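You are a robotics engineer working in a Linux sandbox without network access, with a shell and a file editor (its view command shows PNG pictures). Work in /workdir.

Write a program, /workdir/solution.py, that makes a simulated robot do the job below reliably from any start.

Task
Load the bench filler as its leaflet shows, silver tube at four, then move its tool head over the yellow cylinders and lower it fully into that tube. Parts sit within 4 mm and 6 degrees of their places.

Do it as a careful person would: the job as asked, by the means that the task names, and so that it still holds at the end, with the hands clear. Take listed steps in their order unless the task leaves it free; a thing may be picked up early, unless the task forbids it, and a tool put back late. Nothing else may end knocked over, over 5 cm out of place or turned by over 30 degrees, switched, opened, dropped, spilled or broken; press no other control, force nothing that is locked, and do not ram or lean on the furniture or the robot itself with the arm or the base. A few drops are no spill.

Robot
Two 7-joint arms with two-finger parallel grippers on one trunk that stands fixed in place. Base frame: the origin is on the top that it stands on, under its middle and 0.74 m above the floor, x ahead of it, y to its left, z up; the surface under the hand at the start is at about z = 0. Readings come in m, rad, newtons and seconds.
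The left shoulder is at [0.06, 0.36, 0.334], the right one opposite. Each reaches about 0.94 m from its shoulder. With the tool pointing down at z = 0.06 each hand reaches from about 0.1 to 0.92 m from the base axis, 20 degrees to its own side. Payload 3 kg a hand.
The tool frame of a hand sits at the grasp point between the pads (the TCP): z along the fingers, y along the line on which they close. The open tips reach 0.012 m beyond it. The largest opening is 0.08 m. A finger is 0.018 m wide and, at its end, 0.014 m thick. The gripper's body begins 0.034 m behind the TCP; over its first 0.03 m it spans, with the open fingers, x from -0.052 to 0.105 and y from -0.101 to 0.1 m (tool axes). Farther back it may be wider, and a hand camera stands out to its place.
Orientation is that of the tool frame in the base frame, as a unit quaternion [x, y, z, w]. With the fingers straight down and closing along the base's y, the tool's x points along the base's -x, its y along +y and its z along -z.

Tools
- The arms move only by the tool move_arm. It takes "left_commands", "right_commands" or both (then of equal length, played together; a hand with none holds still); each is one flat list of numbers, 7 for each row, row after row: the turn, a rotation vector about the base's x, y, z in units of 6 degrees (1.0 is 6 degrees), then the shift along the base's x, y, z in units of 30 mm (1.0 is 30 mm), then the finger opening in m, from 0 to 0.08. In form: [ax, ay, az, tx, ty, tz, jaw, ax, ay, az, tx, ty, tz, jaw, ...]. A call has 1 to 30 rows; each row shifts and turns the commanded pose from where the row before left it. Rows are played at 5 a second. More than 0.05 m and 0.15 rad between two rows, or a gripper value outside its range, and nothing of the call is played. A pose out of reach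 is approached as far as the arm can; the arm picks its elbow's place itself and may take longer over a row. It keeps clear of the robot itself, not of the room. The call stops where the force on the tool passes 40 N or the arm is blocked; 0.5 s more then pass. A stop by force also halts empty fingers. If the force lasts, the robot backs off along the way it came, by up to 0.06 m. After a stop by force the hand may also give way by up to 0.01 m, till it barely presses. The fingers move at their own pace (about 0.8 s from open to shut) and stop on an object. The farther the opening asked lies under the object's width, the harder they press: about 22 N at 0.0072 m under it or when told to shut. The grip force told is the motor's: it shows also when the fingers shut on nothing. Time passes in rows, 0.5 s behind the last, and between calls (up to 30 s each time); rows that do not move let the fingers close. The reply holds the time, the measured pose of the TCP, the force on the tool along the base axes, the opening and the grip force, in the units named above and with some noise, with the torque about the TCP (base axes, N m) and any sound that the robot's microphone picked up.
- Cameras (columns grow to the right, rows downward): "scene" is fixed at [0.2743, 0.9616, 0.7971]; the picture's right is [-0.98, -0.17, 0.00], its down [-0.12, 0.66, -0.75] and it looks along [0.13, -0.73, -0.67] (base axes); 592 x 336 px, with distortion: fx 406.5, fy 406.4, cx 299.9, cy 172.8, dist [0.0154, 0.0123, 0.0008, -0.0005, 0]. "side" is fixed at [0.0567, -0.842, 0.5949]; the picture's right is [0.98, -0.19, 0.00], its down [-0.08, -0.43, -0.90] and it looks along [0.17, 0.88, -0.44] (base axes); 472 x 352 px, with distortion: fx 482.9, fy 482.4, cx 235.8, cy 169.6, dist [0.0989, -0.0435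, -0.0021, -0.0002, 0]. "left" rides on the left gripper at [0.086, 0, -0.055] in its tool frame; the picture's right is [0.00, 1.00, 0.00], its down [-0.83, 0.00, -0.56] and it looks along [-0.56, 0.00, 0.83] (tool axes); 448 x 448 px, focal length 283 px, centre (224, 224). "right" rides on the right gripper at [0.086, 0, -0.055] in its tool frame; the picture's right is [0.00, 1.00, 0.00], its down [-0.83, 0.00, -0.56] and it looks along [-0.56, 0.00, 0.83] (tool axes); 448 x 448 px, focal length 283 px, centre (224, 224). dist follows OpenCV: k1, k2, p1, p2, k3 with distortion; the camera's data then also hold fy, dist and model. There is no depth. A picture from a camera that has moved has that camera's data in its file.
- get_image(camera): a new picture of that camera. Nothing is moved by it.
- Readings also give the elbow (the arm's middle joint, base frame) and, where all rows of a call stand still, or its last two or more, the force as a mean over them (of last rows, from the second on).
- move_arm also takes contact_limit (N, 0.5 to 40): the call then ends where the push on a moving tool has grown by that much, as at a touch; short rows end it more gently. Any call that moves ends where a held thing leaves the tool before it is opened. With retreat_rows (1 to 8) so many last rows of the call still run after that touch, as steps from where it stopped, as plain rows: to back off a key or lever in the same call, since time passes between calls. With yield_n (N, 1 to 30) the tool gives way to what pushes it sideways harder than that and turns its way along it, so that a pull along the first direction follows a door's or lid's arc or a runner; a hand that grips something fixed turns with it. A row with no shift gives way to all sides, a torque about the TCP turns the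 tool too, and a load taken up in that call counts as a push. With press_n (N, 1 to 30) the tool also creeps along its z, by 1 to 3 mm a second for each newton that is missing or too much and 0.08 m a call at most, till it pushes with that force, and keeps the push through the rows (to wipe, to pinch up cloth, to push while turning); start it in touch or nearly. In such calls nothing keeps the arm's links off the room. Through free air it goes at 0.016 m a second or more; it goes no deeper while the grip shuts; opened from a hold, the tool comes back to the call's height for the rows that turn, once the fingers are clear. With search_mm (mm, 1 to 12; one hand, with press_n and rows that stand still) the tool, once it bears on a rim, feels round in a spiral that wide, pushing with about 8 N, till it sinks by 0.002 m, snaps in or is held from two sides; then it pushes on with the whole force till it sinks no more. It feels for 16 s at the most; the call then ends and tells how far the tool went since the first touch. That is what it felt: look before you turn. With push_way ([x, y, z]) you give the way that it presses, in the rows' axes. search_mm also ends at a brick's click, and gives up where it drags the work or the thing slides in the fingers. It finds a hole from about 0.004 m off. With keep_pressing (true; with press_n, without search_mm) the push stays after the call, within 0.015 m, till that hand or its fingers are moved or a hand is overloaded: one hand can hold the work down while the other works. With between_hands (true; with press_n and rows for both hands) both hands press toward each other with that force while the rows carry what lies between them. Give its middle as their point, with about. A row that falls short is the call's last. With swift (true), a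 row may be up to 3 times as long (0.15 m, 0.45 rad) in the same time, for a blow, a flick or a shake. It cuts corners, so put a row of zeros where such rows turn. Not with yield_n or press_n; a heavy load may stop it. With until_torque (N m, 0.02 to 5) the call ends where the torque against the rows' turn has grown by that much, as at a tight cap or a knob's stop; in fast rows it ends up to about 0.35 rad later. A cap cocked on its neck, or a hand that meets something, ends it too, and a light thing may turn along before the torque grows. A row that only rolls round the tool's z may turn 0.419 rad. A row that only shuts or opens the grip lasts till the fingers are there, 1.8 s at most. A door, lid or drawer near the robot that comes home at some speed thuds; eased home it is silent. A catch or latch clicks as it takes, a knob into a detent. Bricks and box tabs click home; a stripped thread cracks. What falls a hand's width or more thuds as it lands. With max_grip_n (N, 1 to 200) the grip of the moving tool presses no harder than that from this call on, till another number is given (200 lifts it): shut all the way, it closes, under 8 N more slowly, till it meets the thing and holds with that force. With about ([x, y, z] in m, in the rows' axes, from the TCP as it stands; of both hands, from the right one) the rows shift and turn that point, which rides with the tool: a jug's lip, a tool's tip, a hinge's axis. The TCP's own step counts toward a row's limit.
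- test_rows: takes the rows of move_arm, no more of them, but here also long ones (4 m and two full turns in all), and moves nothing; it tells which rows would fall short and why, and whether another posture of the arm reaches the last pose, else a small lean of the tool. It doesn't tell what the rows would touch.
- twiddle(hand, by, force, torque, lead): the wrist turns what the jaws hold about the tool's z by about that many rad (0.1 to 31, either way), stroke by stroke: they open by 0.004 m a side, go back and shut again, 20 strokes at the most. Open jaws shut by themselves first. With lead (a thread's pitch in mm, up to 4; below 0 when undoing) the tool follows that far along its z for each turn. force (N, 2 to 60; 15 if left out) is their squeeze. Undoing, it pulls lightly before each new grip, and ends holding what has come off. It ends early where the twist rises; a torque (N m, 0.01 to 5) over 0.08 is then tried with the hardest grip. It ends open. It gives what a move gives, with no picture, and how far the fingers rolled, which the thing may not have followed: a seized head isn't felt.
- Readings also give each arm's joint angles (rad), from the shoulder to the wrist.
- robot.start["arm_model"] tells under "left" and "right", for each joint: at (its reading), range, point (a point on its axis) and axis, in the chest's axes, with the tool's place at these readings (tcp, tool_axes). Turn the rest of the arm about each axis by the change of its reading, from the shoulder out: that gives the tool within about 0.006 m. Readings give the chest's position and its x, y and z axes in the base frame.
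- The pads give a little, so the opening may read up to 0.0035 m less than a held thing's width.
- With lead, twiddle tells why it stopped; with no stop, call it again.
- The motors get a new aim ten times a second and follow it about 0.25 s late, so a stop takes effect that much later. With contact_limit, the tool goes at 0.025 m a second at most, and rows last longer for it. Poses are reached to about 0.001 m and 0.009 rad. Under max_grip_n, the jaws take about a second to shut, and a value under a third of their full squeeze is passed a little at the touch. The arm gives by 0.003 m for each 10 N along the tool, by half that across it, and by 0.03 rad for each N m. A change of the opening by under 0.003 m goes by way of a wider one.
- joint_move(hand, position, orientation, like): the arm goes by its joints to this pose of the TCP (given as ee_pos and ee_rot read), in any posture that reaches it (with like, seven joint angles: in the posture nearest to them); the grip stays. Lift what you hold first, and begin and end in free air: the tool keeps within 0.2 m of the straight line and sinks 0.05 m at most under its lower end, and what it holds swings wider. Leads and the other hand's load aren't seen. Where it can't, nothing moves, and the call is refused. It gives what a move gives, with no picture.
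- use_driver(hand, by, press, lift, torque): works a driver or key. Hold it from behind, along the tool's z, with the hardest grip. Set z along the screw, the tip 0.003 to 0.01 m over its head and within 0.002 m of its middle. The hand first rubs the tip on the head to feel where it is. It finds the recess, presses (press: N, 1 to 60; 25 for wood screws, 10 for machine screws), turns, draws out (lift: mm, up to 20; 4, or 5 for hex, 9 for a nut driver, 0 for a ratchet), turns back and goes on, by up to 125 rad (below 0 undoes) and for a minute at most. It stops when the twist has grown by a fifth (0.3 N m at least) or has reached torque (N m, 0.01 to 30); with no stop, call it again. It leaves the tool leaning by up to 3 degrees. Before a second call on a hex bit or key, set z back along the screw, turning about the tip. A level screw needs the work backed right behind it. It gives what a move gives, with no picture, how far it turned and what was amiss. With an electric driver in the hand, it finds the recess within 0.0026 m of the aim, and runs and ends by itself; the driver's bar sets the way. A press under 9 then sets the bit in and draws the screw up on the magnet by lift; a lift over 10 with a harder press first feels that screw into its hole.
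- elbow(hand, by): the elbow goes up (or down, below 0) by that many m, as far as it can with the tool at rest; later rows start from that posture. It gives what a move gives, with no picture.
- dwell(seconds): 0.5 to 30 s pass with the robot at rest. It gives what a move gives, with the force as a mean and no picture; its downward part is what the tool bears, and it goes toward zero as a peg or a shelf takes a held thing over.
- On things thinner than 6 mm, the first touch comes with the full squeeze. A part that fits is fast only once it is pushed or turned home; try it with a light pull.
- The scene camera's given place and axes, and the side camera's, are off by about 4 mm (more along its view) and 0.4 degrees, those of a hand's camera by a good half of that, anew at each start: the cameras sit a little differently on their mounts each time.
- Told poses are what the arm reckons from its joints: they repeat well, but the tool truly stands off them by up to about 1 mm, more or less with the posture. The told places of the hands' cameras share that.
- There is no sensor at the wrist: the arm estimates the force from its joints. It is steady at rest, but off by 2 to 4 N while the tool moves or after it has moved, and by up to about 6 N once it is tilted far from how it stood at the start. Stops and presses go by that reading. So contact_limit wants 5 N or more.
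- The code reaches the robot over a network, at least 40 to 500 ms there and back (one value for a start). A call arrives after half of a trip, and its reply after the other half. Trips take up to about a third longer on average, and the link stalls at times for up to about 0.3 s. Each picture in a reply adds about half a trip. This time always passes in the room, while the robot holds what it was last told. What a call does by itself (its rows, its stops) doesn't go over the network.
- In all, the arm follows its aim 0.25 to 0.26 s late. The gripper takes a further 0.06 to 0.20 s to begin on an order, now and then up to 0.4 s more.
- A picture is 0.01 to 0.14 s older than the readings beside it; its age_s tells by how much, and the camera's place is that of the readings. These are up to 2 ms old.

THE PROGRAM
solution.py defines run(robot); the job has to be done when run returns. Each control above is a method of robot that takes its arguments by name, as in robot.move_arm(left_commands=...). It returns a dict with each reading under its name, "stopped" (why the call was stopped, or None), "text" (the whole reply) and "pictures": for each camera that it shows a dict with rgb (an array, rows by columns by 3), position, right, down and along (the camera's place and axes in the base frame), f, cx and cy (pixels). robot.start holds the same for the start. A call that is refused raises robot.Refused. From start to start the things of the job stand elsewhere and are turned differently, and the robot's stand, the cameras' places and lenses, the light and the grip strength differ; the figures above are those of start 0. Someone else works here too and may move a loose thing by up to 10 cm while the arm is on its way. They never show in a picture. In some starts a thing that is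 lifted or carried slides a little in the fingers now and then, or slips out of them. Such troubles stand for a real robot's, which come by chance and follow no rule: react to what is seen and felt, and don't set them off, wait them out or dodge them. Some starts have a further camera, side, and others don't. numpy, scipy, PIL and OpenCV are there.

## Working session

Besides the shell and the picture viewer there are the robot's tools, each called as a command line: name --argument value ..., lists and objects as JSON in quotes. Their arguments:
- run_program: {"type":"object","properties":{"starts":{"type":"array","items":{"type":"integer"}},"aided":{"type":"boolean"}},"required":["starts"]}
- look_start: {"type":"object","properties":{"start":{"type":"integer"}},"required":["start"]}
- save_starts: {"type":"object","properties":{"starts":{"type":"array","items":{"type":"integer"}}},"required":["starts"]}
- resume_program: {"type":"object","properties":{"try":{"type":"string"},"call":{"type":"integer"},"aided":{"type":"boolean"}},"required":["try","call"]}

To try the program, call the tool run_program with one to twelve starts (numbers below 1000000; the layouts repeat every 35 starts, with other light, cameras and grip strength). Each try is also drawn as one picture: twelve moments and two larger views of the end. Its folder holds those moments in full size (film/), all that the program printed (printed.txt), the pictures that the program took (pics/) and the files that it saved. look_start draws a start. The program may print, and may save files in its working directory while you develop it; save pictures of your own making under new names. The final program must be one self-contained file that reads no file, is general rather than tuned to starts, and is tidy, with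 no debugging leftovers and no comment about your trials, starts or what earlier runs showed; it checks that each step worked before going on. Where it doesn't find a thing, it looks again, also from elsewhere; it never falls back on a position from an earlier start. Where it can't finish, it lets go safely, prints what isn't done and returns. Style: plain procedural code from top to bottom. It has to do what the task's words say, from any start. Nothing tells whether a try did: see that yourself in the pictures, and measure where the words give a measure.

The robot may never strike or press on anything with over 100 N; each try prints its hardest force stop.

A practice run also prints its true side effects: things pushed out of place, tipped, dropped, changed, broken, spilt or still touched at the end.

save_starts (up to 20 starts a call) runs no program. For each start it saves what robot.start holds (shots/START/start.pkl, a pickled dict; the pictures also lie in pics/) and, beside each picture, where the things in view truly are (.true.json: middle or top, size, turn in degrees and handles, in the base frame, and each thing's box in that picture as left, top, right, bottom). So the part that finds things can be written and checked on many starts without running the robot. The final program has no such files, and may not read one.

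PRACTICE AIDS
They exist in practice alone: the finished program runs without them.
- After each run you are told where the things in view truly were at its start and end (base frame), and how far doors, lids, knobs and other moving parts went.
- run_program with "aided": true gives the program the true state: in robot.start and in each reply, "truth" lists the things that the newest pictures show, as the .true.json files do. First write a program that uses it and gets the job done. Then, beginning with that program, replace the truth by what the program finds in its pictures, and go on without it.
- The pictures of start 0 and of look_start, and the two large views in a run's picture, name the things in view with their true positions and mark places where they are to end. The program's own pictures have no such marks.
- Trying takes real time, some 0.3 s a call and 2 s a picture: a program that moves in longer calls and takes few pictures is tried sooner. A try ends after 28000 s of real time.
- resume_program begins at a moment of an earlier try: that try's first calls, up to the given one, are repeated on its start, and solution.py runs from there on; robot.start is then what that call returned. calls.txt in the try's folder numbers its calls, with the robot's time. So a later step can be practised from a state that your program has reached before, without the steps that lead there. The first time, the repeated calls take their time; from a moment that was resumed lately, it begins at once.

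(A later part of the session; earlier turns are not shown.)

```bash
cd /workdir && ls -la . src && wc -l src/*.py && cat src/a_head.py src/b_kin.py
```

```text
.:
total 148
drwxr-xr-x  8 agent agent  4096 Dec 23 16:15 .
drwxr-xr-x 22 root  root   4096 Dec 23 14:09 ..
-rw-r--r--  1 agent agent   490 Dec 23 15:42 data.py
-rw-r--r--  1 agent agent  2477 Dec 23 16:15 dev.py
-rw-r--r--  1 agent agent  1649 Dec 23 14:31 geo.py
-rw-r--r--  1 agent agent  1576 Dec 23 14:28 lib0.py
-rw-r--r--  1 agent agent  1473 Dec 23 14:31 m1.py
-rw-r--r--  1 agent agent   566 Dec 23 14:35 m2.py
-rw-r--r--  1 agent agent   575 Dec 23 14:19 mont.py
drwxr-xr-x  2 agent agent  4096 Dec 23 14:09 pics
drwxr-xr-x 23 agent agent  4096 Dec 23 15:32 runs
drwxr-xr-x 37 agent agent  4096 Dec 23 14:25 shots
-rw-r--r--  1 agent agent 36753 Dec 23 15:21 solution.py
drwxr-xr-x  2 agent agent  4096 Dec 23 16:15 src
drwxr-xr-x  3 agent agent  4096 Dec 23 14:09 start0
-rw-r--r--  1 agent agent  1831 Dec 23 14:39 t1.py
-rw-r--r--  1 agent agent  2458 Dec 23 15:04 t2.py
-rw-r--r--  1 agent agent   237 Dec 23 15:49 t3.py
-rw-r--r--  1 agent agent  1530 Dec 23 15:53 t4.py
-rw-r--r--  1 agent agent   892 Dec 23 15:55 t5.py
-rw-r--r--  1 agent agent  2249 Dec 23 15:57 t6.py
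-rw-r--r--  1 agent agent  1496 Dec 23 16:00 t7.py
-rw-r--r--  1 agent agent  2889 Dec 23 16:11 t8.py
-rw-r--r--  1 agent agent   752 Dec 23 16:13 t9.py
-rw-r--r--  1 agent agent  1983 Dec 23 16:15 t_disc.py
-rw-r--r--  1 agent agent  1516 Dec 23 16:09 t_held.py
-rw-r--r--  1 agent agent   807 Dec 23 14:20 tab.py
-rw-r--r--  1 agent agent   907 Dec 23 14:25 tab2.py
drwxr-xr-x  2 agent agent  4096 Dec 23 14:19 v

src:
total 88
drwxr-xr-x 2 agent agent  4096 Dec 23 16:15 .
drwxr-xr-x 8 agent agent  4096 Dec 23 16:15 ..
-rw-r--r-- 1 agent agent  3795 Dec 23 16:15 a_head.py
-rw-r--r-- 1 agent agent 12471 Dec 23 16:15 b_kin.py
-rw-r--r-- 1 agent agent  7916 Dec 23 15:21 c_move.py
-rw-r--r-- 1 agent agent  3790 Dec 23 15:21 d_plan.py
-rw-r--r-- 1 agent agent  1686 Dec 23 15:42 dbg.py
-rw-r--r-- 1 agent agent 11566 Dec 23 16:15 e_see.py
-rw-r--r-- 1 agent agent  5035 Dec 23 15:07 exp1.py
-rw-r--r-- 1 agent agent  4300 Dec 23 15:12 exp2.py
-rw-r--r-- 1 agent agent  7806 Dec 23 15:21 exp3.py
-rw-r--r-- 1 agent agent  8139 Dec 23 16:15 f_find.py
  111 src/a_head.py
  269 src/b_kin.py
  181 src/c_move.py
   74 src/d_plan.py
   40 src/dbg.py
  231 src/e_see.py
   68 src/exp1.py
   57 src/exp2.py
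  108 src/exp3.py
  179 src/f_find.py
 1318 total
"""Load the bench filler as its leaflet shows, then lower its head into the silver tube.

The leaflet's order: five yellow holders into the nests, a tube into each holder (the silver
one at four), the carriage to four, the head down. Lengths are in m, angles in rad unless
they are named degrees, and a pose is a 4 x 4 matrix in the base frame.
"""
import heapq
import itertools

import cv2
import numpy as np
from scipy import ndimage
from scipy.optimize import least_squares
from scipy.spatial.transform import Rotation

# The filler, in a frame on the table under nest 3: x toward the rail, y toward nest 1.
PITCH = 0.076
NEST_Y = {n: (3 - n) * PITCH for n in range(1, 6)}
PLATE_TOP, NEST_FLOOR, NEST_RIM = 0.009, 0.016, 0.022
LABEL_X, LABEL_Z = -0.044, 0.0163
LABELS = np.array([(LABEL_X, y, LABEL_Z) for y in NEST_Y.values()])
CARRIAGE_HOME = 0.255
KNOB_X, KNOB_Z, KNOB_TOP, KNOB_RADIUS = 0.054, 0.308, 0.321, 0.014
HANDLE_X, HANDLE_Z, HEAD_STROKE = -0.045, 0.209, 0.04
RACK_X, RACK_Y, RACK_PITCH, RACK_FLOOR, RACK_TOP = -0.005, 0.375, 0.058, 0.005, 0.036
SILVER_NEST = 4

# The parts, in a frame at the middle of the foot with z up the axis.
HOLDER_HEIGHT, HOLDER_RADIUS, BORE_RADIUS, BORE_FLOOR = 0.07, 0.0225, 0.014, 0.012
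FLANGE_HALF, FLANGE_HEIGHT = 0.028, 0.0095
TUBE_HEIGHT, TUBE_RADIUS, NECK_RADIUS = 0.115, 0.013, 0.0109

# The arms. The left one is the mirror image of the right one.
HANDS = ("left", "right")
OTHER = {"left": "right", "right": "left"}
PARKED = np.array([-0.7, -0.35, 0.0, 1.9, 0.0, 1.59, 0.0])
UPPER_ARM = np.array([0.0825, 0.0, 0.316])
FOREARM = np.array([-0.0825, 0.0, 0.384])
WRIST = np.array([-0.088, 0.0, 0.207])
MIRROR = {"left": np.array([1.0, -1.0, 1.0]), "right": np.ones(3)}
DOWN = np.diag([-1.0, 1.0, -1.0])
UP = np.array([0.0, 0.0, 1.0])
OPEN = 0.08
CAMERA = np.array([[0, -0.827, -0.5622, 0.086], [1, 0, 0, 0], [0, -0.5622, 0.827, -0.055],
                   [0, 0, 0, 1]])


# ---------------------------------------------------------------- geometry

def turn(axis, angle):
    """Rotation matrices about the axis 0, 1 or 2, for one angle or an array of them."""
    angle = np.asarray(angle, float)
    i, j = (axis + 1) % 3, (axis + 2) % 3
    rot = np.zeros(angle.shape + (3, 3))
    rot[..., axis, axis] = 1
    rot[..., i, i] = rot[..., j, j] = np.cos(angle)
    rot[..., j, i] = np.sin(angle)
    rot[..., i, j] = -rot[..., j, i]
    return rot


def frame(origin=(0, 0, 0), rot=np.eye(3)):
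    pose = np.eye(4)
    pose[:3, :3], pose[:3, 3] = rot, origin
    return pose


def inverse(pose):
    return frame(-pose[:3, :3].T @ pose[:3, 3], pose[:3, :3].T)


def shifted(pose, by):
    return frame(pose[:3, 3] + by, pose[:3, :3])


def nudged(pose, step):
    """The pose after a shift and a turn, six numbers in its own axes."""
    return pose @ frame(step[:3], Rotation.from_rotvec(step[3:]).as_matrix())


def apply(pose, points):
    return np.asarray(points, float) @ pose[:3, :3].T + pose[:3, 3]


def difference(a, b):
    """The shift and the rotation vector, in base axes, that lead from pose a to pose b."""
    return b[:3, 3] - a[:3, 3], Rotation.from_matrix(b[:3, :3] @ a[:3, :3].T).as_rotvec()


def length(v):
    return np.sqrt(np.sum(np.square(v), axis=-1))


def unit(v):
    return v / np.maximum(length(v), 1e-12)[..., None]


def pointing(yaw_degrees, lean_degrees=0.0):
    """Tool axes: fingers down, the hand leaning to its camera's side, then turned about z."""
    return turn(2, np.radians(yaw_degrees)) @ turn(1, -np.radians(lean_degrees)) @ DOWN


def tilt(pose):
    return np.arccos(np.clip(pose[2, 2], -1, 1))


def upright(pose, height):
    """The pose stood straight at a height, with its place and heading kept."""
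    return frame((*pose[:2, 3], height), turn(2, np.arctan2(pose[1, 0], pose[0, 0])))


# ---------------------------------------------------------------- kinematics

def links(q):
    """Origins and axes of a right arm's links, from its shoulder, for rows of joint angles."""
    rots = [turn(2, q[..., 0])]
    for k in range(1, 7):
        rots.append(rots[-1] @ turn(2 - k % 2, q[..., k]))
    elbow = rots[2] @ UPPER_ARM
    wrist = elbow + rots[3] @ FOREARM
    tcp = wrist + rots[5] @ WRIST
    return [0 * tcp] * 3 + [elbow, wrist, wrist, tcp], rots


def to_arm(job, hand, pose):
    """A base pose as a right arm with its shoulder at the origin would see it."""
    m = MIRROR[hand]
    return frame((pose[:3, 3] - job["shoulder"][hand]) * m, pose[:3, :3] * np.outer(m, m))


def tool_at(job, hand, q):
    origins, rots = links(q)
    m = MIRROR[hand]
    return frame(origins[6] * m + job["shoulder"][hand], rots[6] * np.outer(m, m))


def strain(job, q):
    """How awkward postures are: near a joint's limit, or with the elbow swung aside."""
    room = np.minimum(q - job["range"][:, 0], job["range"][:, 1] - q)
    wanted = np.array([0.5, 0.4, 0.5, 0.2, 0.5, 0.4, 0.4])
    cost = 2 * np.sum(np.maximum(0, 1 - room / wanted) ** 2, axis=-1)
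    cost = cost + 0.15 * q[..., 2] ** 2 + 0.2 * q[..., 4] ** 2 + 0.03 * q[..., 0] ** 2
    cost = cost + 4 * np.maximum(0, 1.2 - q[..., 3]) ** 2
    return np.where((room.min(axis=-1) > 0.02) & (q[..., 3] > 0.65), cost, np.inf)


def postures(job, hand, pose):
    """The joint angles that reach a pose, one set for each of many angles of the last joint."""
    goal = to_arm(job, hand, pose)
    q7 = np.tile(np.linspace(*job["range"][6], 96), 2)
    branch = np.repeat([1.0, -1.0], 96)
    rot6 = goal[:3, :3] @ turn(2, -q7)
    wrist = goal[:3, 3] - rot6 @ WRIST
    a, b = length(UPPER_ARM), length(FOREARM)
    with np.errstate(invalid="ignore"):
        q4 = (np.arccos((length(wrist) ** 2 - a * a - b * b) / (2 * a * b))
              + np.arcsin(UPPER_ARM[0] / a) - np.arcsin(FOREARM[0] / b))
        in4 = FOREARM + turn(1, -q4) @ UPPER_ARM
        in6 = np.einsum("nij,ni->nj", rot6, wrist)
        q6 = (branch * np.arccos(in4[:, 2] / np.hypot(in6[:, 0], in6[:, 2]))
              - np.arctan2(in6[:, 0], in6[:, 2]))
        q6 = (q6 + 1.8) % (2 * np.pi) - 1.8
        in5 = np.einsum("nij,nj->ni", turn(1, q6), in6)
        q5 = np.angle((in4[:, 0] + 1j * in4[:, 1]) * (in5[:, 0] - 1j * in5[:, 1]))
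        rot3 = rot6 @ turn(1, -q6) @ turn(2, -q5) @ turn(1, -q4)
        q = np.vstack([np.column_stack([
            np.arctan2(s * rot3[:, 1, 2], s * rot3[:, 0, 2]), s * np.arccos(rot3[:, 2, 2]),
            np.arctan2(s * rot3[:, 2, 1], -s * rot3[:, 2, 0]), q4, q5, q6, q7]) for s in (1, -1)])
        cost = strain(job, q)
    order = np.argsort(cost)
    return q[order[cost[order] < 5]]


def follow(job, hand, q, poses):
    """The postures in which the arm passes through nearby poses from q, or None."""
    track = []
    for pose in poses:
        goal = to_arm(job, hand, pose)
        for _ in range(25):
            origins, rots = links(q)
            error = np.concatenate(difference(frame(origins[6], rots[6]), goal))
            if length(error) < 3e-4:
                break
            axes = np.array([rots[k][:, 2 - k % 2] for k in range(7)])
            jacobian = np.hstack([np.cross(axes, origins[6] - np.array(origins)), axes]).T
            room = np.minimum(q - job["range"][:, 0], job["range"][:, 1] - q)
            ease = np.clip(room / 0.15, 0.05, 1) ** 2
            step = ease * (jacobian.T @ np.linalg.solve(
                (jacobian * ease) @ jacobian.T + 1e-5 * np.eye(6), error))
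            q = q + step * min(1.0, 0.2 / np.abs(step).max())
        else:
            return None
        if not np.isfinite(strain(job, q)):
            return None
        track.append(q)
    return np.array(track)


# ---------------------------------------------------------------- room to move

def balls(start, end, count, radius):
    return np.column_stack([np.linspace(start, end, count), np.full(count, radius)])


def hand_balls(jaw):
    """Balls (x, y, z, radius) that fill the hand, in the tool frame of a right arm."""
    parts = [balls((x, -0.09, -0.045), (x, 0.09, -0.045), 15, 0.0125) for x in (-0.01, 0.01)]
    parts += [balls((0, -0.08, z), (0, 0.08, z), 9, 0.026) for z in (-0.062, -0.083)]
    parts += [balls((0, 0.085, -0.105), (0, 0.06, -0.105), 2, 0.023),
              balls((0, 0, -0.085), (0, 0, -0.085), 1, 0.036),
              balls((0, 0, -0.12), (0, 0, -0.15), 2, 0.047),
              balls((-0.012, -0.068, -0.118), (0.012, -0.068, -0.118), 2, 0.023),
              balls((-0.039, 0, -0.05), (-0.039, 0, -0.07), 2, 0.018),
              balls((0.04, 0, -0.084), (0.07, 0, -0.072), 3, 0.01),
              balls((0.093, 0, -0.062), (0.093, 0, -0.062), 1, 0.02)]
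    for s in (-1, 1):
        parts += [balls((x, s * (jaw / 2 + 0.007), -0.005), (x, s * (jaw / 2 + 0.007), 0.005),
                        2, 0.0075) for x in (-0.003, 0.003)]
        parts.append(balls((0, s * (jaw / 2 + 0.012), -0.016),
                           (0, s * (jaw / 2 + 0.015), -0.028), 2, 0.012))
    return np.vstack(parts)


LINK_BALLS = {
    3: np.vstack([balls((0, -0.05, 0), (0, 0.05, 0), 2, 0.065),
                  balls((-0.07, 0, 0.06), (-0.0825, 0, 0.17), 3, 0.062)]),
    4: np.vstack([balls((0, 0.06, -0.17), (0, 0.09, -0.06), 4, 0.038),
                  balls((0, 0.04, 0), (0, 0.078, 0), 2, 0.056)]),
    5: np.vstack([balls((0, -0.012, 0), (-0.04, -0.008, -0.005), 2, 0.053),
                  balls((-0.088, 0, 0.03), (-0.088, 0, -0.055), 4, 0.047)]),
}


def arm_balls(job, hand, q, jaw, load=None):
    """Centres (postures x balls x 3) and radii of an arm and of a load given in its tool frame."""
    origins, rots = links(np.atleast_2d(q))
    groups = list(LINK_BALLS.items()) + [(6, hand_balls(jaw))]
    if load is not None:
        groups.append((6, load * np.append(MIRROR[hand], 1)))
    centres = np.concatenate([b[:, :3] @ rots[k].transpose(0, 2, 1) + origins[k][:, None]
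                              for k, b in groups], axis=1)
    return (centres * MIRROR[hand] + job["shoulder"][hand],
            np.concatenate([b[:, 3] for _, b in groups]))


def part_balls(kind, pose):
    if kind == "holder":
        edge = FLANGE_HALF - 0.005
        found = np.vstack([balls((0, 0, 0.024), (0, 0, 0.056), 3, 0.025)]
                          + [balls((x, -edge, 0.005), (x, edge, 0.005), 4, 0.007)
                             for x in np.linspace(-edge, edge, 4)])
    else:
        found = balls((0, 0, 0.01), (0, 0, TUBE_HEIGHT - 0.01), 9, TUBE_RADIUS + 0.001)
    return np.column_stack([apply(pose, found[:, :3]), found[:, 3]])


def box(pose, x, y, z, rounding=0.0):
    """A solid between limits in a pose's axes; the rounding of its upright edges makes rods."""
    limits = np.array([x, y, z], float)
    half = (limits[:, 1] - limits[:, 0]) / 2 - [rounding, rounding, 0]
    return inverse(pose @ frame(limits.mean(axis=1))), half, rounding


def rod(pose, radius, z):
    return box(pose, (-radius, radius), (-radius, radius), z, radius)


def part_solids(part):
    if part["kind"] == "holder":
        side = (-FLANGE_HALF, FLANGE_HALF)
        return [rod(part["pose"], HOLDER_RADIUS, (0, HOLDER_HEIGHT)),
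                box(part["pose"], side, side, (0, FLANGE_HEIGHT))]
    return [rod(part["pose"], TUBE_RADIUS, (0, TUBE_HEIGHT))]


def filler_solids(job):
    """The filler and what is fixed round it, by name."""
    base = job["filler"]
    carriage = base @ frame((0, job["carriage"], 0))
    head = carriage @ frame((0, 0, -job["lowered"]))
    return {
        "plate": box(base, (-0.058, 0.096), (-0.197, 0.305), (0, PLATE_TOP)),
        "tray": box(base, (-0.053, 0.036), (-0.197, 0.197), (0, NEST_RIM)),
        "rail": box(base, (0.062, 0.094), (-0.19, 0.3), (0.055, 0.105)),
        "near post": box(base, (0.064, 0.096), (-0.197, -0.17), (0, 0.111)),
        "far post": box(base, (0.064, 0.096), (0.272, 0.302), (0, 0.111)),
        "slide": box(carriage, (0.06, 0.1), (-0.02, 0.02), (0.055, 0.115)),
        "column": box(carriage, (0.04, 0.067), (-0.015, 0.015), (0.05, 0.287)),
        "knob": rod(carriage @ frame((KNOB_X, 0, 0)), KNOB_RADIUS, (0.287, KNOB_TOP)),
        "hopper": box(head, (-0.029, 0.029), (-0.041, 0.041), (0.25, 0.288)),
        "funnel": box(head, (-0.022, 0.045), (-0.028, 0.028), (0.225, 0.25)),
        "bracket": box(head, (-0.022, 0.045), (-0.014, 0.014), (0.192, 0.225)),
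        "handle": box(head, (-0.067, -0.022), (-0.011, 0.011), (0.198, 0.22)),
        "nozzle": rod(head, 0.006, (0.169, 0.2)),
        "rack": box(base @ frame((RACK_X, RACK_Y, 0)), (-0.147, 0.147), (-0.026, 0.026),
                    (0, RACK_TOP)),
        "leaflets": box(base @ frame((0.135, 0, 0), turn(1, 0.63)), (0, 0.2), (-1.1, 0.115),
                        (0, 0.33)),
        "test plate": box(base, (0.085, 0.2), (-1.1, -0.43), (0, 0.05)),
        "hoses": box(base, (-0.22, 0.09), (-1.1, -0.47), (0, 0.016)),
        "wall": box(base, (0.41, 0.6), (-1.5, 1.5), (0, 1.5)),
    }


def room_solids(job):
    """The robot's own mast and the feet of its arms."""
    solids = [rod(frame(), 0.05, (0, 0.09)),
              box(frame(), (-0.12, 0.06), (-0.035, 0.035), (0.04, 0.1)),
              rod(frame((0, 0, 0.05), turn(1, -0.26)), 0.04, (0, 1.2))]
    for shoulder in job["shoulder"].values():
        foot = frame(shoulder * [1, 1, 0])
        solids += [box(foot, (-0.155, 0.078), (-0.097, 0.097), (0, 0.05), 0.07),
                   rod(foot, 0.072, (0, 0.22)), rod(foot, 0.1, (0.22, 0.4))]
    return solids


def scenery(job, without=()):
    """All that stands on the table, but for the named pieces and parts."""
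    solids = room_solids(job)
    if job["filler"] is not None:
        solids += [s for name, s in filler_solids(job).items() if name not in without]
    for part in job["parts"]:
        if part["name"] not in without:
            solids += part_solids(part)
    return solids


def obstacles(job, hand, without=()):
    """What an arm keeps off: the scenery, the other arm's shoulder, and the table while unseen."""
    solids = [rod(frame(job["shoulder"][OTHER[hand]]), 0.155, (-0.13, 0.4))]
    if job["filler"] is None:
        solids.append(box(frame(), (0.2, 1), (-1, 1), (0, KNOB_TOP)))
    return solids + scenery(job, without)


def arm_solids(job, hand):
    origins, rots = links(joints(job, hand))
    m = MIRROR[hand]
    return [box(frame(origins[k] * m + job["shoulder"][hand], rots[k] * np.outer(m, m)), x, y, z)
            for k, x, y, z in ((2, (-0.07, 0.15), (-0.12, 0.12), (0, 0.38)),
                               (3, (-0.16, 0.06), (-0.13, 0.13), (-0.06, 0.45)),
                               (6, (-0.07, 0.12), (-0.11, 0.11), (-0.3, 0.02)))]


def distance(solid, points):
    to_solid, half, rounding = solid
    over = np.abs(apply(to_solid, points)) - half
    flat = (np.hypot(np.maximum(over[..., 0], 0), np.maximum(over[..., 1], 0))
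            + np.minimum(np.maximum(over[..., 0], over[..., 1]), 0) - rounding)
    return (np.hypot(np.maximum(flat, 0), np.maximum(over[..., 2], 0))
            + np.minimum(np.maximum(flat, over[..., 2]), 0))


def gaps(centres, radii, solids, enough=0.03):
    """For each set of balls, its gap to the solids and the table, up to enough."""
    gap = np.minimum(enough, (centres[..., 2] - radii).min(axis=1) + 0.008)
    low = (centres - radii[:, None]).min(axis=1) - enough
    high = (centres + radii[:, None]).max(axis=1) + enough
    for solid in solids:
        to_solid, half, rounding = solid
        middle = -to_solid[:3, 3] @ to_solid[:3, :3]
        extent = (half + rounding) @ np.abs(to_solid[:3, :3])
        near = np.all((low < middle + extent) & (high > middle - extent), axis=1) & (gap > -0.01)
        if near.any():
            gap[near] = np.minimum(gap[near], (distance(solid, centres[near]) - radii).min(axis=1))
    return gap


def clearance(job, hand, q, solids, jaw, load=None, sweep=None):
    """The arm's gap in each posture, also while it is shifted from there by the sweep."""
    centres, radii = arm_balls(job, hand, q, jaw, load)
    gap = gaps(centres, radii, solids)
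    if sweep is not None:
        for share in np.linspace(0, 1, int(length(sweep) / 0.03) + 2)[1:]:
            free = gap > 0
            if free.any():
                gap[free] = np.minimum(gap[free], gaps(centres[free] + share * sweep, radii, solids))
    return gap
```

```bash
cd /workdir && cat src/c_move.py src/d_plan.py src/dbg.py
```

```text
# ---------------------------------------------------------------- moving

def joints(job, hand):
    return np.array(job["now"][hand + "_joint angles"])


def tool(job, hand):
    now = job["now"]
    return frame(now[hand + "_ee_pos"], Rotation.from_quat(now[hand + "_ee_rot"]).as_matrix())


def opening(job, hand):
    return job["now"][hand + "_gripper_width"]


def force(job, hand):
    return np.array(job["now"][hand + "_contact_force"])


def play(job, hand, rows, **options):
    """Plays rows of (turn, shift) at the hand's set opening; returns why they were stopped."""
    rows = [[*np.degrees(w) / 6, *np.asarray(s) / 0.03, job["jaw"][hand]] for w, s in rows]
    for first in range(0, len(rows), 30):
        flat = np.ravel(rows[first:first + 30]).tolist()
        job["now"] = job["robot"].move_arm(**{hand + "_commands": flat}, **options)
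        if job["now"]["stopped"]:
            break
    return job["now"]["stopped"]


def still(count):
    return [(np.zeros(3), np.zeros(3))] * count


def straight(job, hand, goal, speed=0.1, rest=0, **options):
    """Moves the tool on a straight line; returns why it was stopped, or None."""
    shift, swing = difference(job["aim"][hand], goal)
    count = int(max(length(shift) * 5 / speed, length(swing) / 0.08)) + 1
    stopped = play(job, hand, [(swing / count, shift / count)] * count + still(rest), **options)
    short = length(difference(tool(job, hand), goal)[0]) > 0.008
    job["aim"][hand] = tool(job, hand) if stopped or short else goal
    return stopped


def settle(job, hand, goal, speed=0.05):
    """Moves the tool to a pose in free air and takes out what the arm falls short by."""
    for attempt in range(3):
        shift, swing = difference(tool(job, hand), goal)
        if length(shift) < 0.00035 and length(swing) < 0.004:
            break
        aim = job["aim"][hand]
        if length(shift) > 0.004 and attempt == 0:
            aim = goal
        else:
            aim = frame(aim[:3, 3] + shift, Rotation.from_rotvec(swing).as_matrix() @ aim[:3, :3])
        if straight(job, hand, aim, speed):
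            return False
        log("  settle", 1000 * difference(goal, tool(job, hand))[0], np.degrees(difference(goal, tool(job, hand))[1]).round(2))  #DBG
    return length(difference(tool(job, hand), goal)[0]) < 0.002


def set_jaw(job, hand, width, **options):
    job["jaw"][hand] = width
    play(job, hand, still(2), **options)


def leg_is_free(job, hand, a, b, solids, load):
    """Whether the straight way in the joints keeps its distance; less is asked near tight ends."""
    jaw = max(job["jaw"][hand], opening(job, hand))
    centres, radii = arm_balls(job, hand, np.linspace(a, b, 7), jaw, load)
    way = length(np.diff(centres, axis=0)).sum(axis=0).max()
    for count in (7, int(way / 0.012) + 3):
        t = np.linspace(0, 1, count)
        if count != 7:
            centres, radii = arm_balls(job, hand, a + t[:, None] * (b - a), jaw, load)
        gap = gaps(centres, radii, solids)
        wanted = np.minimum(gap[0] + 0.06 * way * t, gap[-1] + 0.06 * way * (1 - t)) - 0.003
        if np.any(gap < np.minimum(wanted, 0.02)):
            return False
    return True


def detours(job, hand, start, goal):
    """Postures above and beside the way between two postures, and round its two ends."""
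    first = tool_at(job, hand, start)
    shift, swing = difference(first, tool_at(job, hand, goal))
    stops = []
    for t in np.linspace(0, 1, 5):
        asides = [(0, 0), (-0.08, 0), (0.1, 0)] + [(0, -0.07), (0, 0.07)] * (t in (0, 1))
        for aside in asides:
            q = start + t * (goal - start)
            pose = frame(first[:3, 3] + t * shift,
                         Rotation.from_rotvec(t * swing).as_matrix() @ first[:3, :3])
            if length(difference(pose, tool_at(job, hand, q))[1]) > 0.8:
                pose[:3, :3] = tool_at(job, hand, q)[:3, :3]
            for rise in (0, 0.03, 0.07, 0.12, 0.18, 0.25, 0.34):
                track = follow(job, hand, q, [shifted(pose, (*aside, rise))])
                if track is not None:
                    q = track[-1]
                    stops.append(q)
    high = np.linspace(start, goal, 3)
    high[:, 0] += high[:, 2]
    high[:, 1:6] = (-0.5, 0, 2.0, 0, 1.64)
    return np.array([*stops, *high])


def search(job, hand, stops, solids, load):
    """A short free chain of postures from the first stop to the second, or None."""
    half = length((links((stops[:, None] + stops) / 2)[0][6] - links(stops)[0][6]) * [1, 1, 2])
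    cost = 0.2 + 0.1 * length(stops[:, None] - stops) + half + half.T
    before, queue = {}, [(0.0, 0.0, 0, 0)]
    while queue and 1 not in before:
        _, spent, i, j = heapq.heappop(queue)
        if j in before or j and not leg_is_free(job, hand, stops[i], stops[j], solids, load):
            continue
        before[j] = i
        nearest = np.argsort(cost[j])
        for k in {1, *nearest[:20], *nearest[20:80:3]} - set(before):
            heapq.heappush(queue, (spent + cost[j, k] + 1.2 * cost[k, 1], spent + cost[j, k], j, k))
    if 1 not in before:
        return None
    chain, way = [1], []
    while chain[0] != 0:
        chain.insert(0, before[chain[0]])
    while len(chain) > 1:
        skip = next(k for k in range(len(chain) - 1, 0, -1) if k == 1 or (
            cost[chain[0], chain[k]] < cost[chain[:k], chain[1:k + 1]].sum()
            and leg_is_free(job, hand, stops[chain[0]], stops[chain[k]], solids, load)))
        chain = chain[skip:]
        way.append(stops[chain[0]])
    return way


def route(job, hand, goal, solids, load):
    """Postures to pass through on a free way to the goal posture, or None."""
    start = joints(job, hand)
    path = links(np.linspace(start, goal, 3))[0][6]
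    direct = load is None or length(path[1] - (path[0] + path[2]) / 2) < 0.05
    if direct and leg_is_free(job, hand, start, goal, solids, load):
        return [goal]
    stops = detours(job, hand, start, goal)
    for _ in range(3):
        stops = stops[np.isfinite(strain(job, stops))
                      & (clearance(job, hand, stops, solids, opening(job, hand), load) > 0.012)]
        everywhere = np.array([start, goal, *stops])
        way = search(job, hand, everywhere, solids, load)
        if way is not None:
            return way
        more = job["random"].choice(everywhere, 150) + job["random"].normal(0, 0.25, (150, 7))
        stops = np.vstack([stops, more])
    return None


def swing_to(job, hand, q, splits=3):
    """Moves an arm by its joints, in shorter legs where a long one sags or is refused."""
    path = links(np.linspace(joints(job, hand), q, 9))[0][6]
    sags = (path[:, 2].min() < path[[0, -1], 2].min() - 0.03
            or length(path - np.linspace(path[0], path[-1], 9)).max() > 0.15)
    if not sags:
        aim = tool_at(job, hand, q)
        try:
            job["now"] = job["robot"].joint_move(
                hand=hand, position=aim[:3, 3].tolist(), like=q.tolist(),
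                orientation=Rotation.from_matrix(aim[:3, :3]).as_quat().tolist())
            log(" jm", hand, aim[:3, 3], "qerr %.3f" % np.abs(joints(job, hand) - q).max())  #DBG
            there = not job["now"]["stopped"] and length(difference(tool(job, hand), aim)[0]) < 0.008
            job["aim"][hand] = aim if there else tool(job, hand)
            return there
        except job["robot"].Refused:
            pass
    return (splits > 0 and swing_to(job, hand, (joints(job, hand) + q) / 2, splits - 1)
            and swing_to(job, hand, q, splits - 1))


def travel(job, hand, goal, load=None):
    """Takes an arm round the obstacles to a posture; returns whether it got there."""
    stops = route(job, hand, goal, obstacles(job) + arm_solids(job, OTHER[hand]), load)
    if stops is None: log("no route", hand, joints(job, hand), goal)  #DBG
    return stops is not None and all(swing_to(job, hand, q) for q in stops)


# ---------------------------------------------------------------- choosing grips

GRIP_HEIGHT = {"holder": 0.058, "tube": 0.102}
WIDTH = {"holder": 2 * HOLDER_RADIUS, "tube": 0.025}
PICK_JAW = {"holder": 0.068, "tube": 0.042}
PUT_JAW = {"holder": 0.06, "tube": 0.04}
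PICK_RISE = {"holder": 0.045, "tube": 0.045}
PUT_RISE = {"holder": 0.03, "tube": 0.07}
SPINS = np.arange(0, 360, 15)
SYMMETRY = {"holder": 90, "tube": 15}


def stances(job, hand, poses, solids, jaw, sweep):
    """Free postures for any of the tool poses: for each, the pose's index, its angles, its cost."""
    index, found = [], []
    for k, pose in enumerate(poses):
        q = postures(job, hand, pose)
        q = q[strain(job, q) < strain(job, q[:1]) + 1.5]
        q = q[np.sort(np.unique(np.round(q[:, [2, 4]] / 0.45), axis=0, return_index=True)[1])][:12]
        index += [k] * len(q)
        found.append(q)
    index, q = np.array(index, int), np.vstack(found)
    if not len(q):
        return index, q, np.zeros(0)
    gap = clearance(job, hand, q, solids, jaw, sweep=sweep)
    cost = strain(job, q) + 4 * np.maximum(0, 1 - gap / 0.014) ** 2 + 0.5 * (1 - gap / 0.03) ** 2
    free = gap > 0.002
    return index[free], q[free], cost[free]


def plan_pick(job, part, target, hands=HANDS):
    """The easiest hand, tool pose and posture to take a part so that it can go to the target."""
    kind, options = part["kind"], []
    leans = (-20, -10, 0, 10, 20) if tilt(part["pose"]) < 0.5 else (-75, -65, 35, 45, 55)
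    for hand, lean in itertools.product(hands, leans):
        solids = obstacles(job, [part["name"]])
        grips = [frame(UP * GRIP_HEIGHT[kind], pointing(spin, lean)) for spin in SPINS]
        i, from_q, from_cost = stances(job, hand, part["pose"] @ grips, solids,
                                       PICK_JAW[kind], UP * PICK_RISE[kind])
        if not len(i):
            continue
        j, to_q, to_cost = stances(job, hand, target @ grips, solids,
                                   PUT_JAW[kind], UP * PUT_RISE[kind])
        if not len(j):
            continue
        onward = to_cost + 0.3 * length(from_q[:, None] - to_q)
        onward[(SPINS[i, None] - SPINS[j]) % SYMMETRY[kind] != 0] = np.inf
        cost = from_cost + onward.min(axis=1) + min(abs(lean), 30) / 80 + 0.6 * (hand != job["busy"])
        options += [(cost[k], hand, part["pose"] @ grips[i[k]], from_q[k], lean)
                    for k in np.argsort(cost)[:5] if np.isfinite(cost[k])]
    for cost, hand, pose, q, lean in sorted(options, key=lambda option: option[0]):
        track = follow(job, hand, q, [shifted(pose, UP * PICK_RISE[kind] * s) for s in (0.5, 1)])
        if track is not None:
            log("pick plan", part["name"], hand, "cost %.2f" % cost, "lean", lean, "yaw %.0f" % np.degrees(np.arctan2(-pose[0, 1], pose[1, 1])), q.round(2))  #DBG
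            return {"hand": hand, "pose": pose, "q": q, "hover": track[-1], "cost": cost}
    return None


def plan_put(job, hand, part, grip, target):
    """The easiest tool pose and posture that bring a held part to the target."""
    kind = part["kind"]
    poses = [target @ frame(rot=turn(2, np.radians(spin))) @ inverse(grip)
             for spin in range(0, 360, SYMMETRY[kind])]
    index, q, cost = stances(job, hand, poses, obstacles(job, [part["name"]]),
                             PUT_JAW[kind], UP * PUT_RISE[kind])
    for k in np.argsort(cost + 0.3 * length(q - joints(job, hand))):
        pose = poses[index[k]]
        track = follow(job, hand, q[k], [shifted(pose, UP * PUT_RISE[kind] * s) for s in (0.5, 1)])
        if track is not None:
            log("put plan cost %.2f" % cost[k], "yaw %.0f" % np.degrees(np.arctan2(-pose[0, 1], pose[1, 1])), q[k].round(2))  #DBG
            return pose, q[k]
    return None




# ---- development wrapper
import pickle, time, traceback
np.set_printoptions(precision=4, suppress=True, linewidth=200)
_LOG = []
_PICS = []
_STATE = {"n": 0, "clock": 0}
def log(*a):
    _LOG.append("[%d %.0f p%d] " % (_STATE["n"], _STATE["clock"], len(_PICS) - 1) + " ".join(str(x) for x in a))
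def note(**kw):
    _PICS[-1].setdefault("notes", []).append(kw)
class _Proxy:
    def __init__(self, robot):
        self._r = robot; self.start = robot.start; self.Refused = robot.Refused; self.last = robot.start
    def __getattr__(self, name):
        def f(**kw):
            try:
                r = getattr(self._r, name)(**kw)
            except self.Refused as e:
                log("REFUSED", name, e); raise
            _STATE["n"] += 1
            if "clock" in r:
                self.last = r; _STATE["clock"] = r["clock"]
                extra = [l for l in r["text"].split("\n") if not l.startswith(("clock", "left_", "right_", "chest", "head pan", "stops so far", "left joints", "right joints"))]
                if extra or r["stopped"]: log("TEXT", name, r["stopped"], extra)
            for c, p in r["pictures"].items():
                _PICS.append(dict(cam=c, pic=p, truth=r.get("truth"), n=_STATE["n"], now={k: v for k, v in self.last.items() if k not in ("pictures", "text", "truth")}))
            return r
        return f
_run = run
def run(robot):
    t = time.process_time()
    try:
        _run(_Proxy(robot))
    except Exception:
        log(traceback.format_exc()); print(traceback.format_exc()[-600:])
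    log("cpu %.0f" % (time.process_time() - t))
    open("log.txt", "w").write("\n".join(_LOG) + "\n")
    pickle.dump(_PICS, open("P.pkl", "wb"))
```

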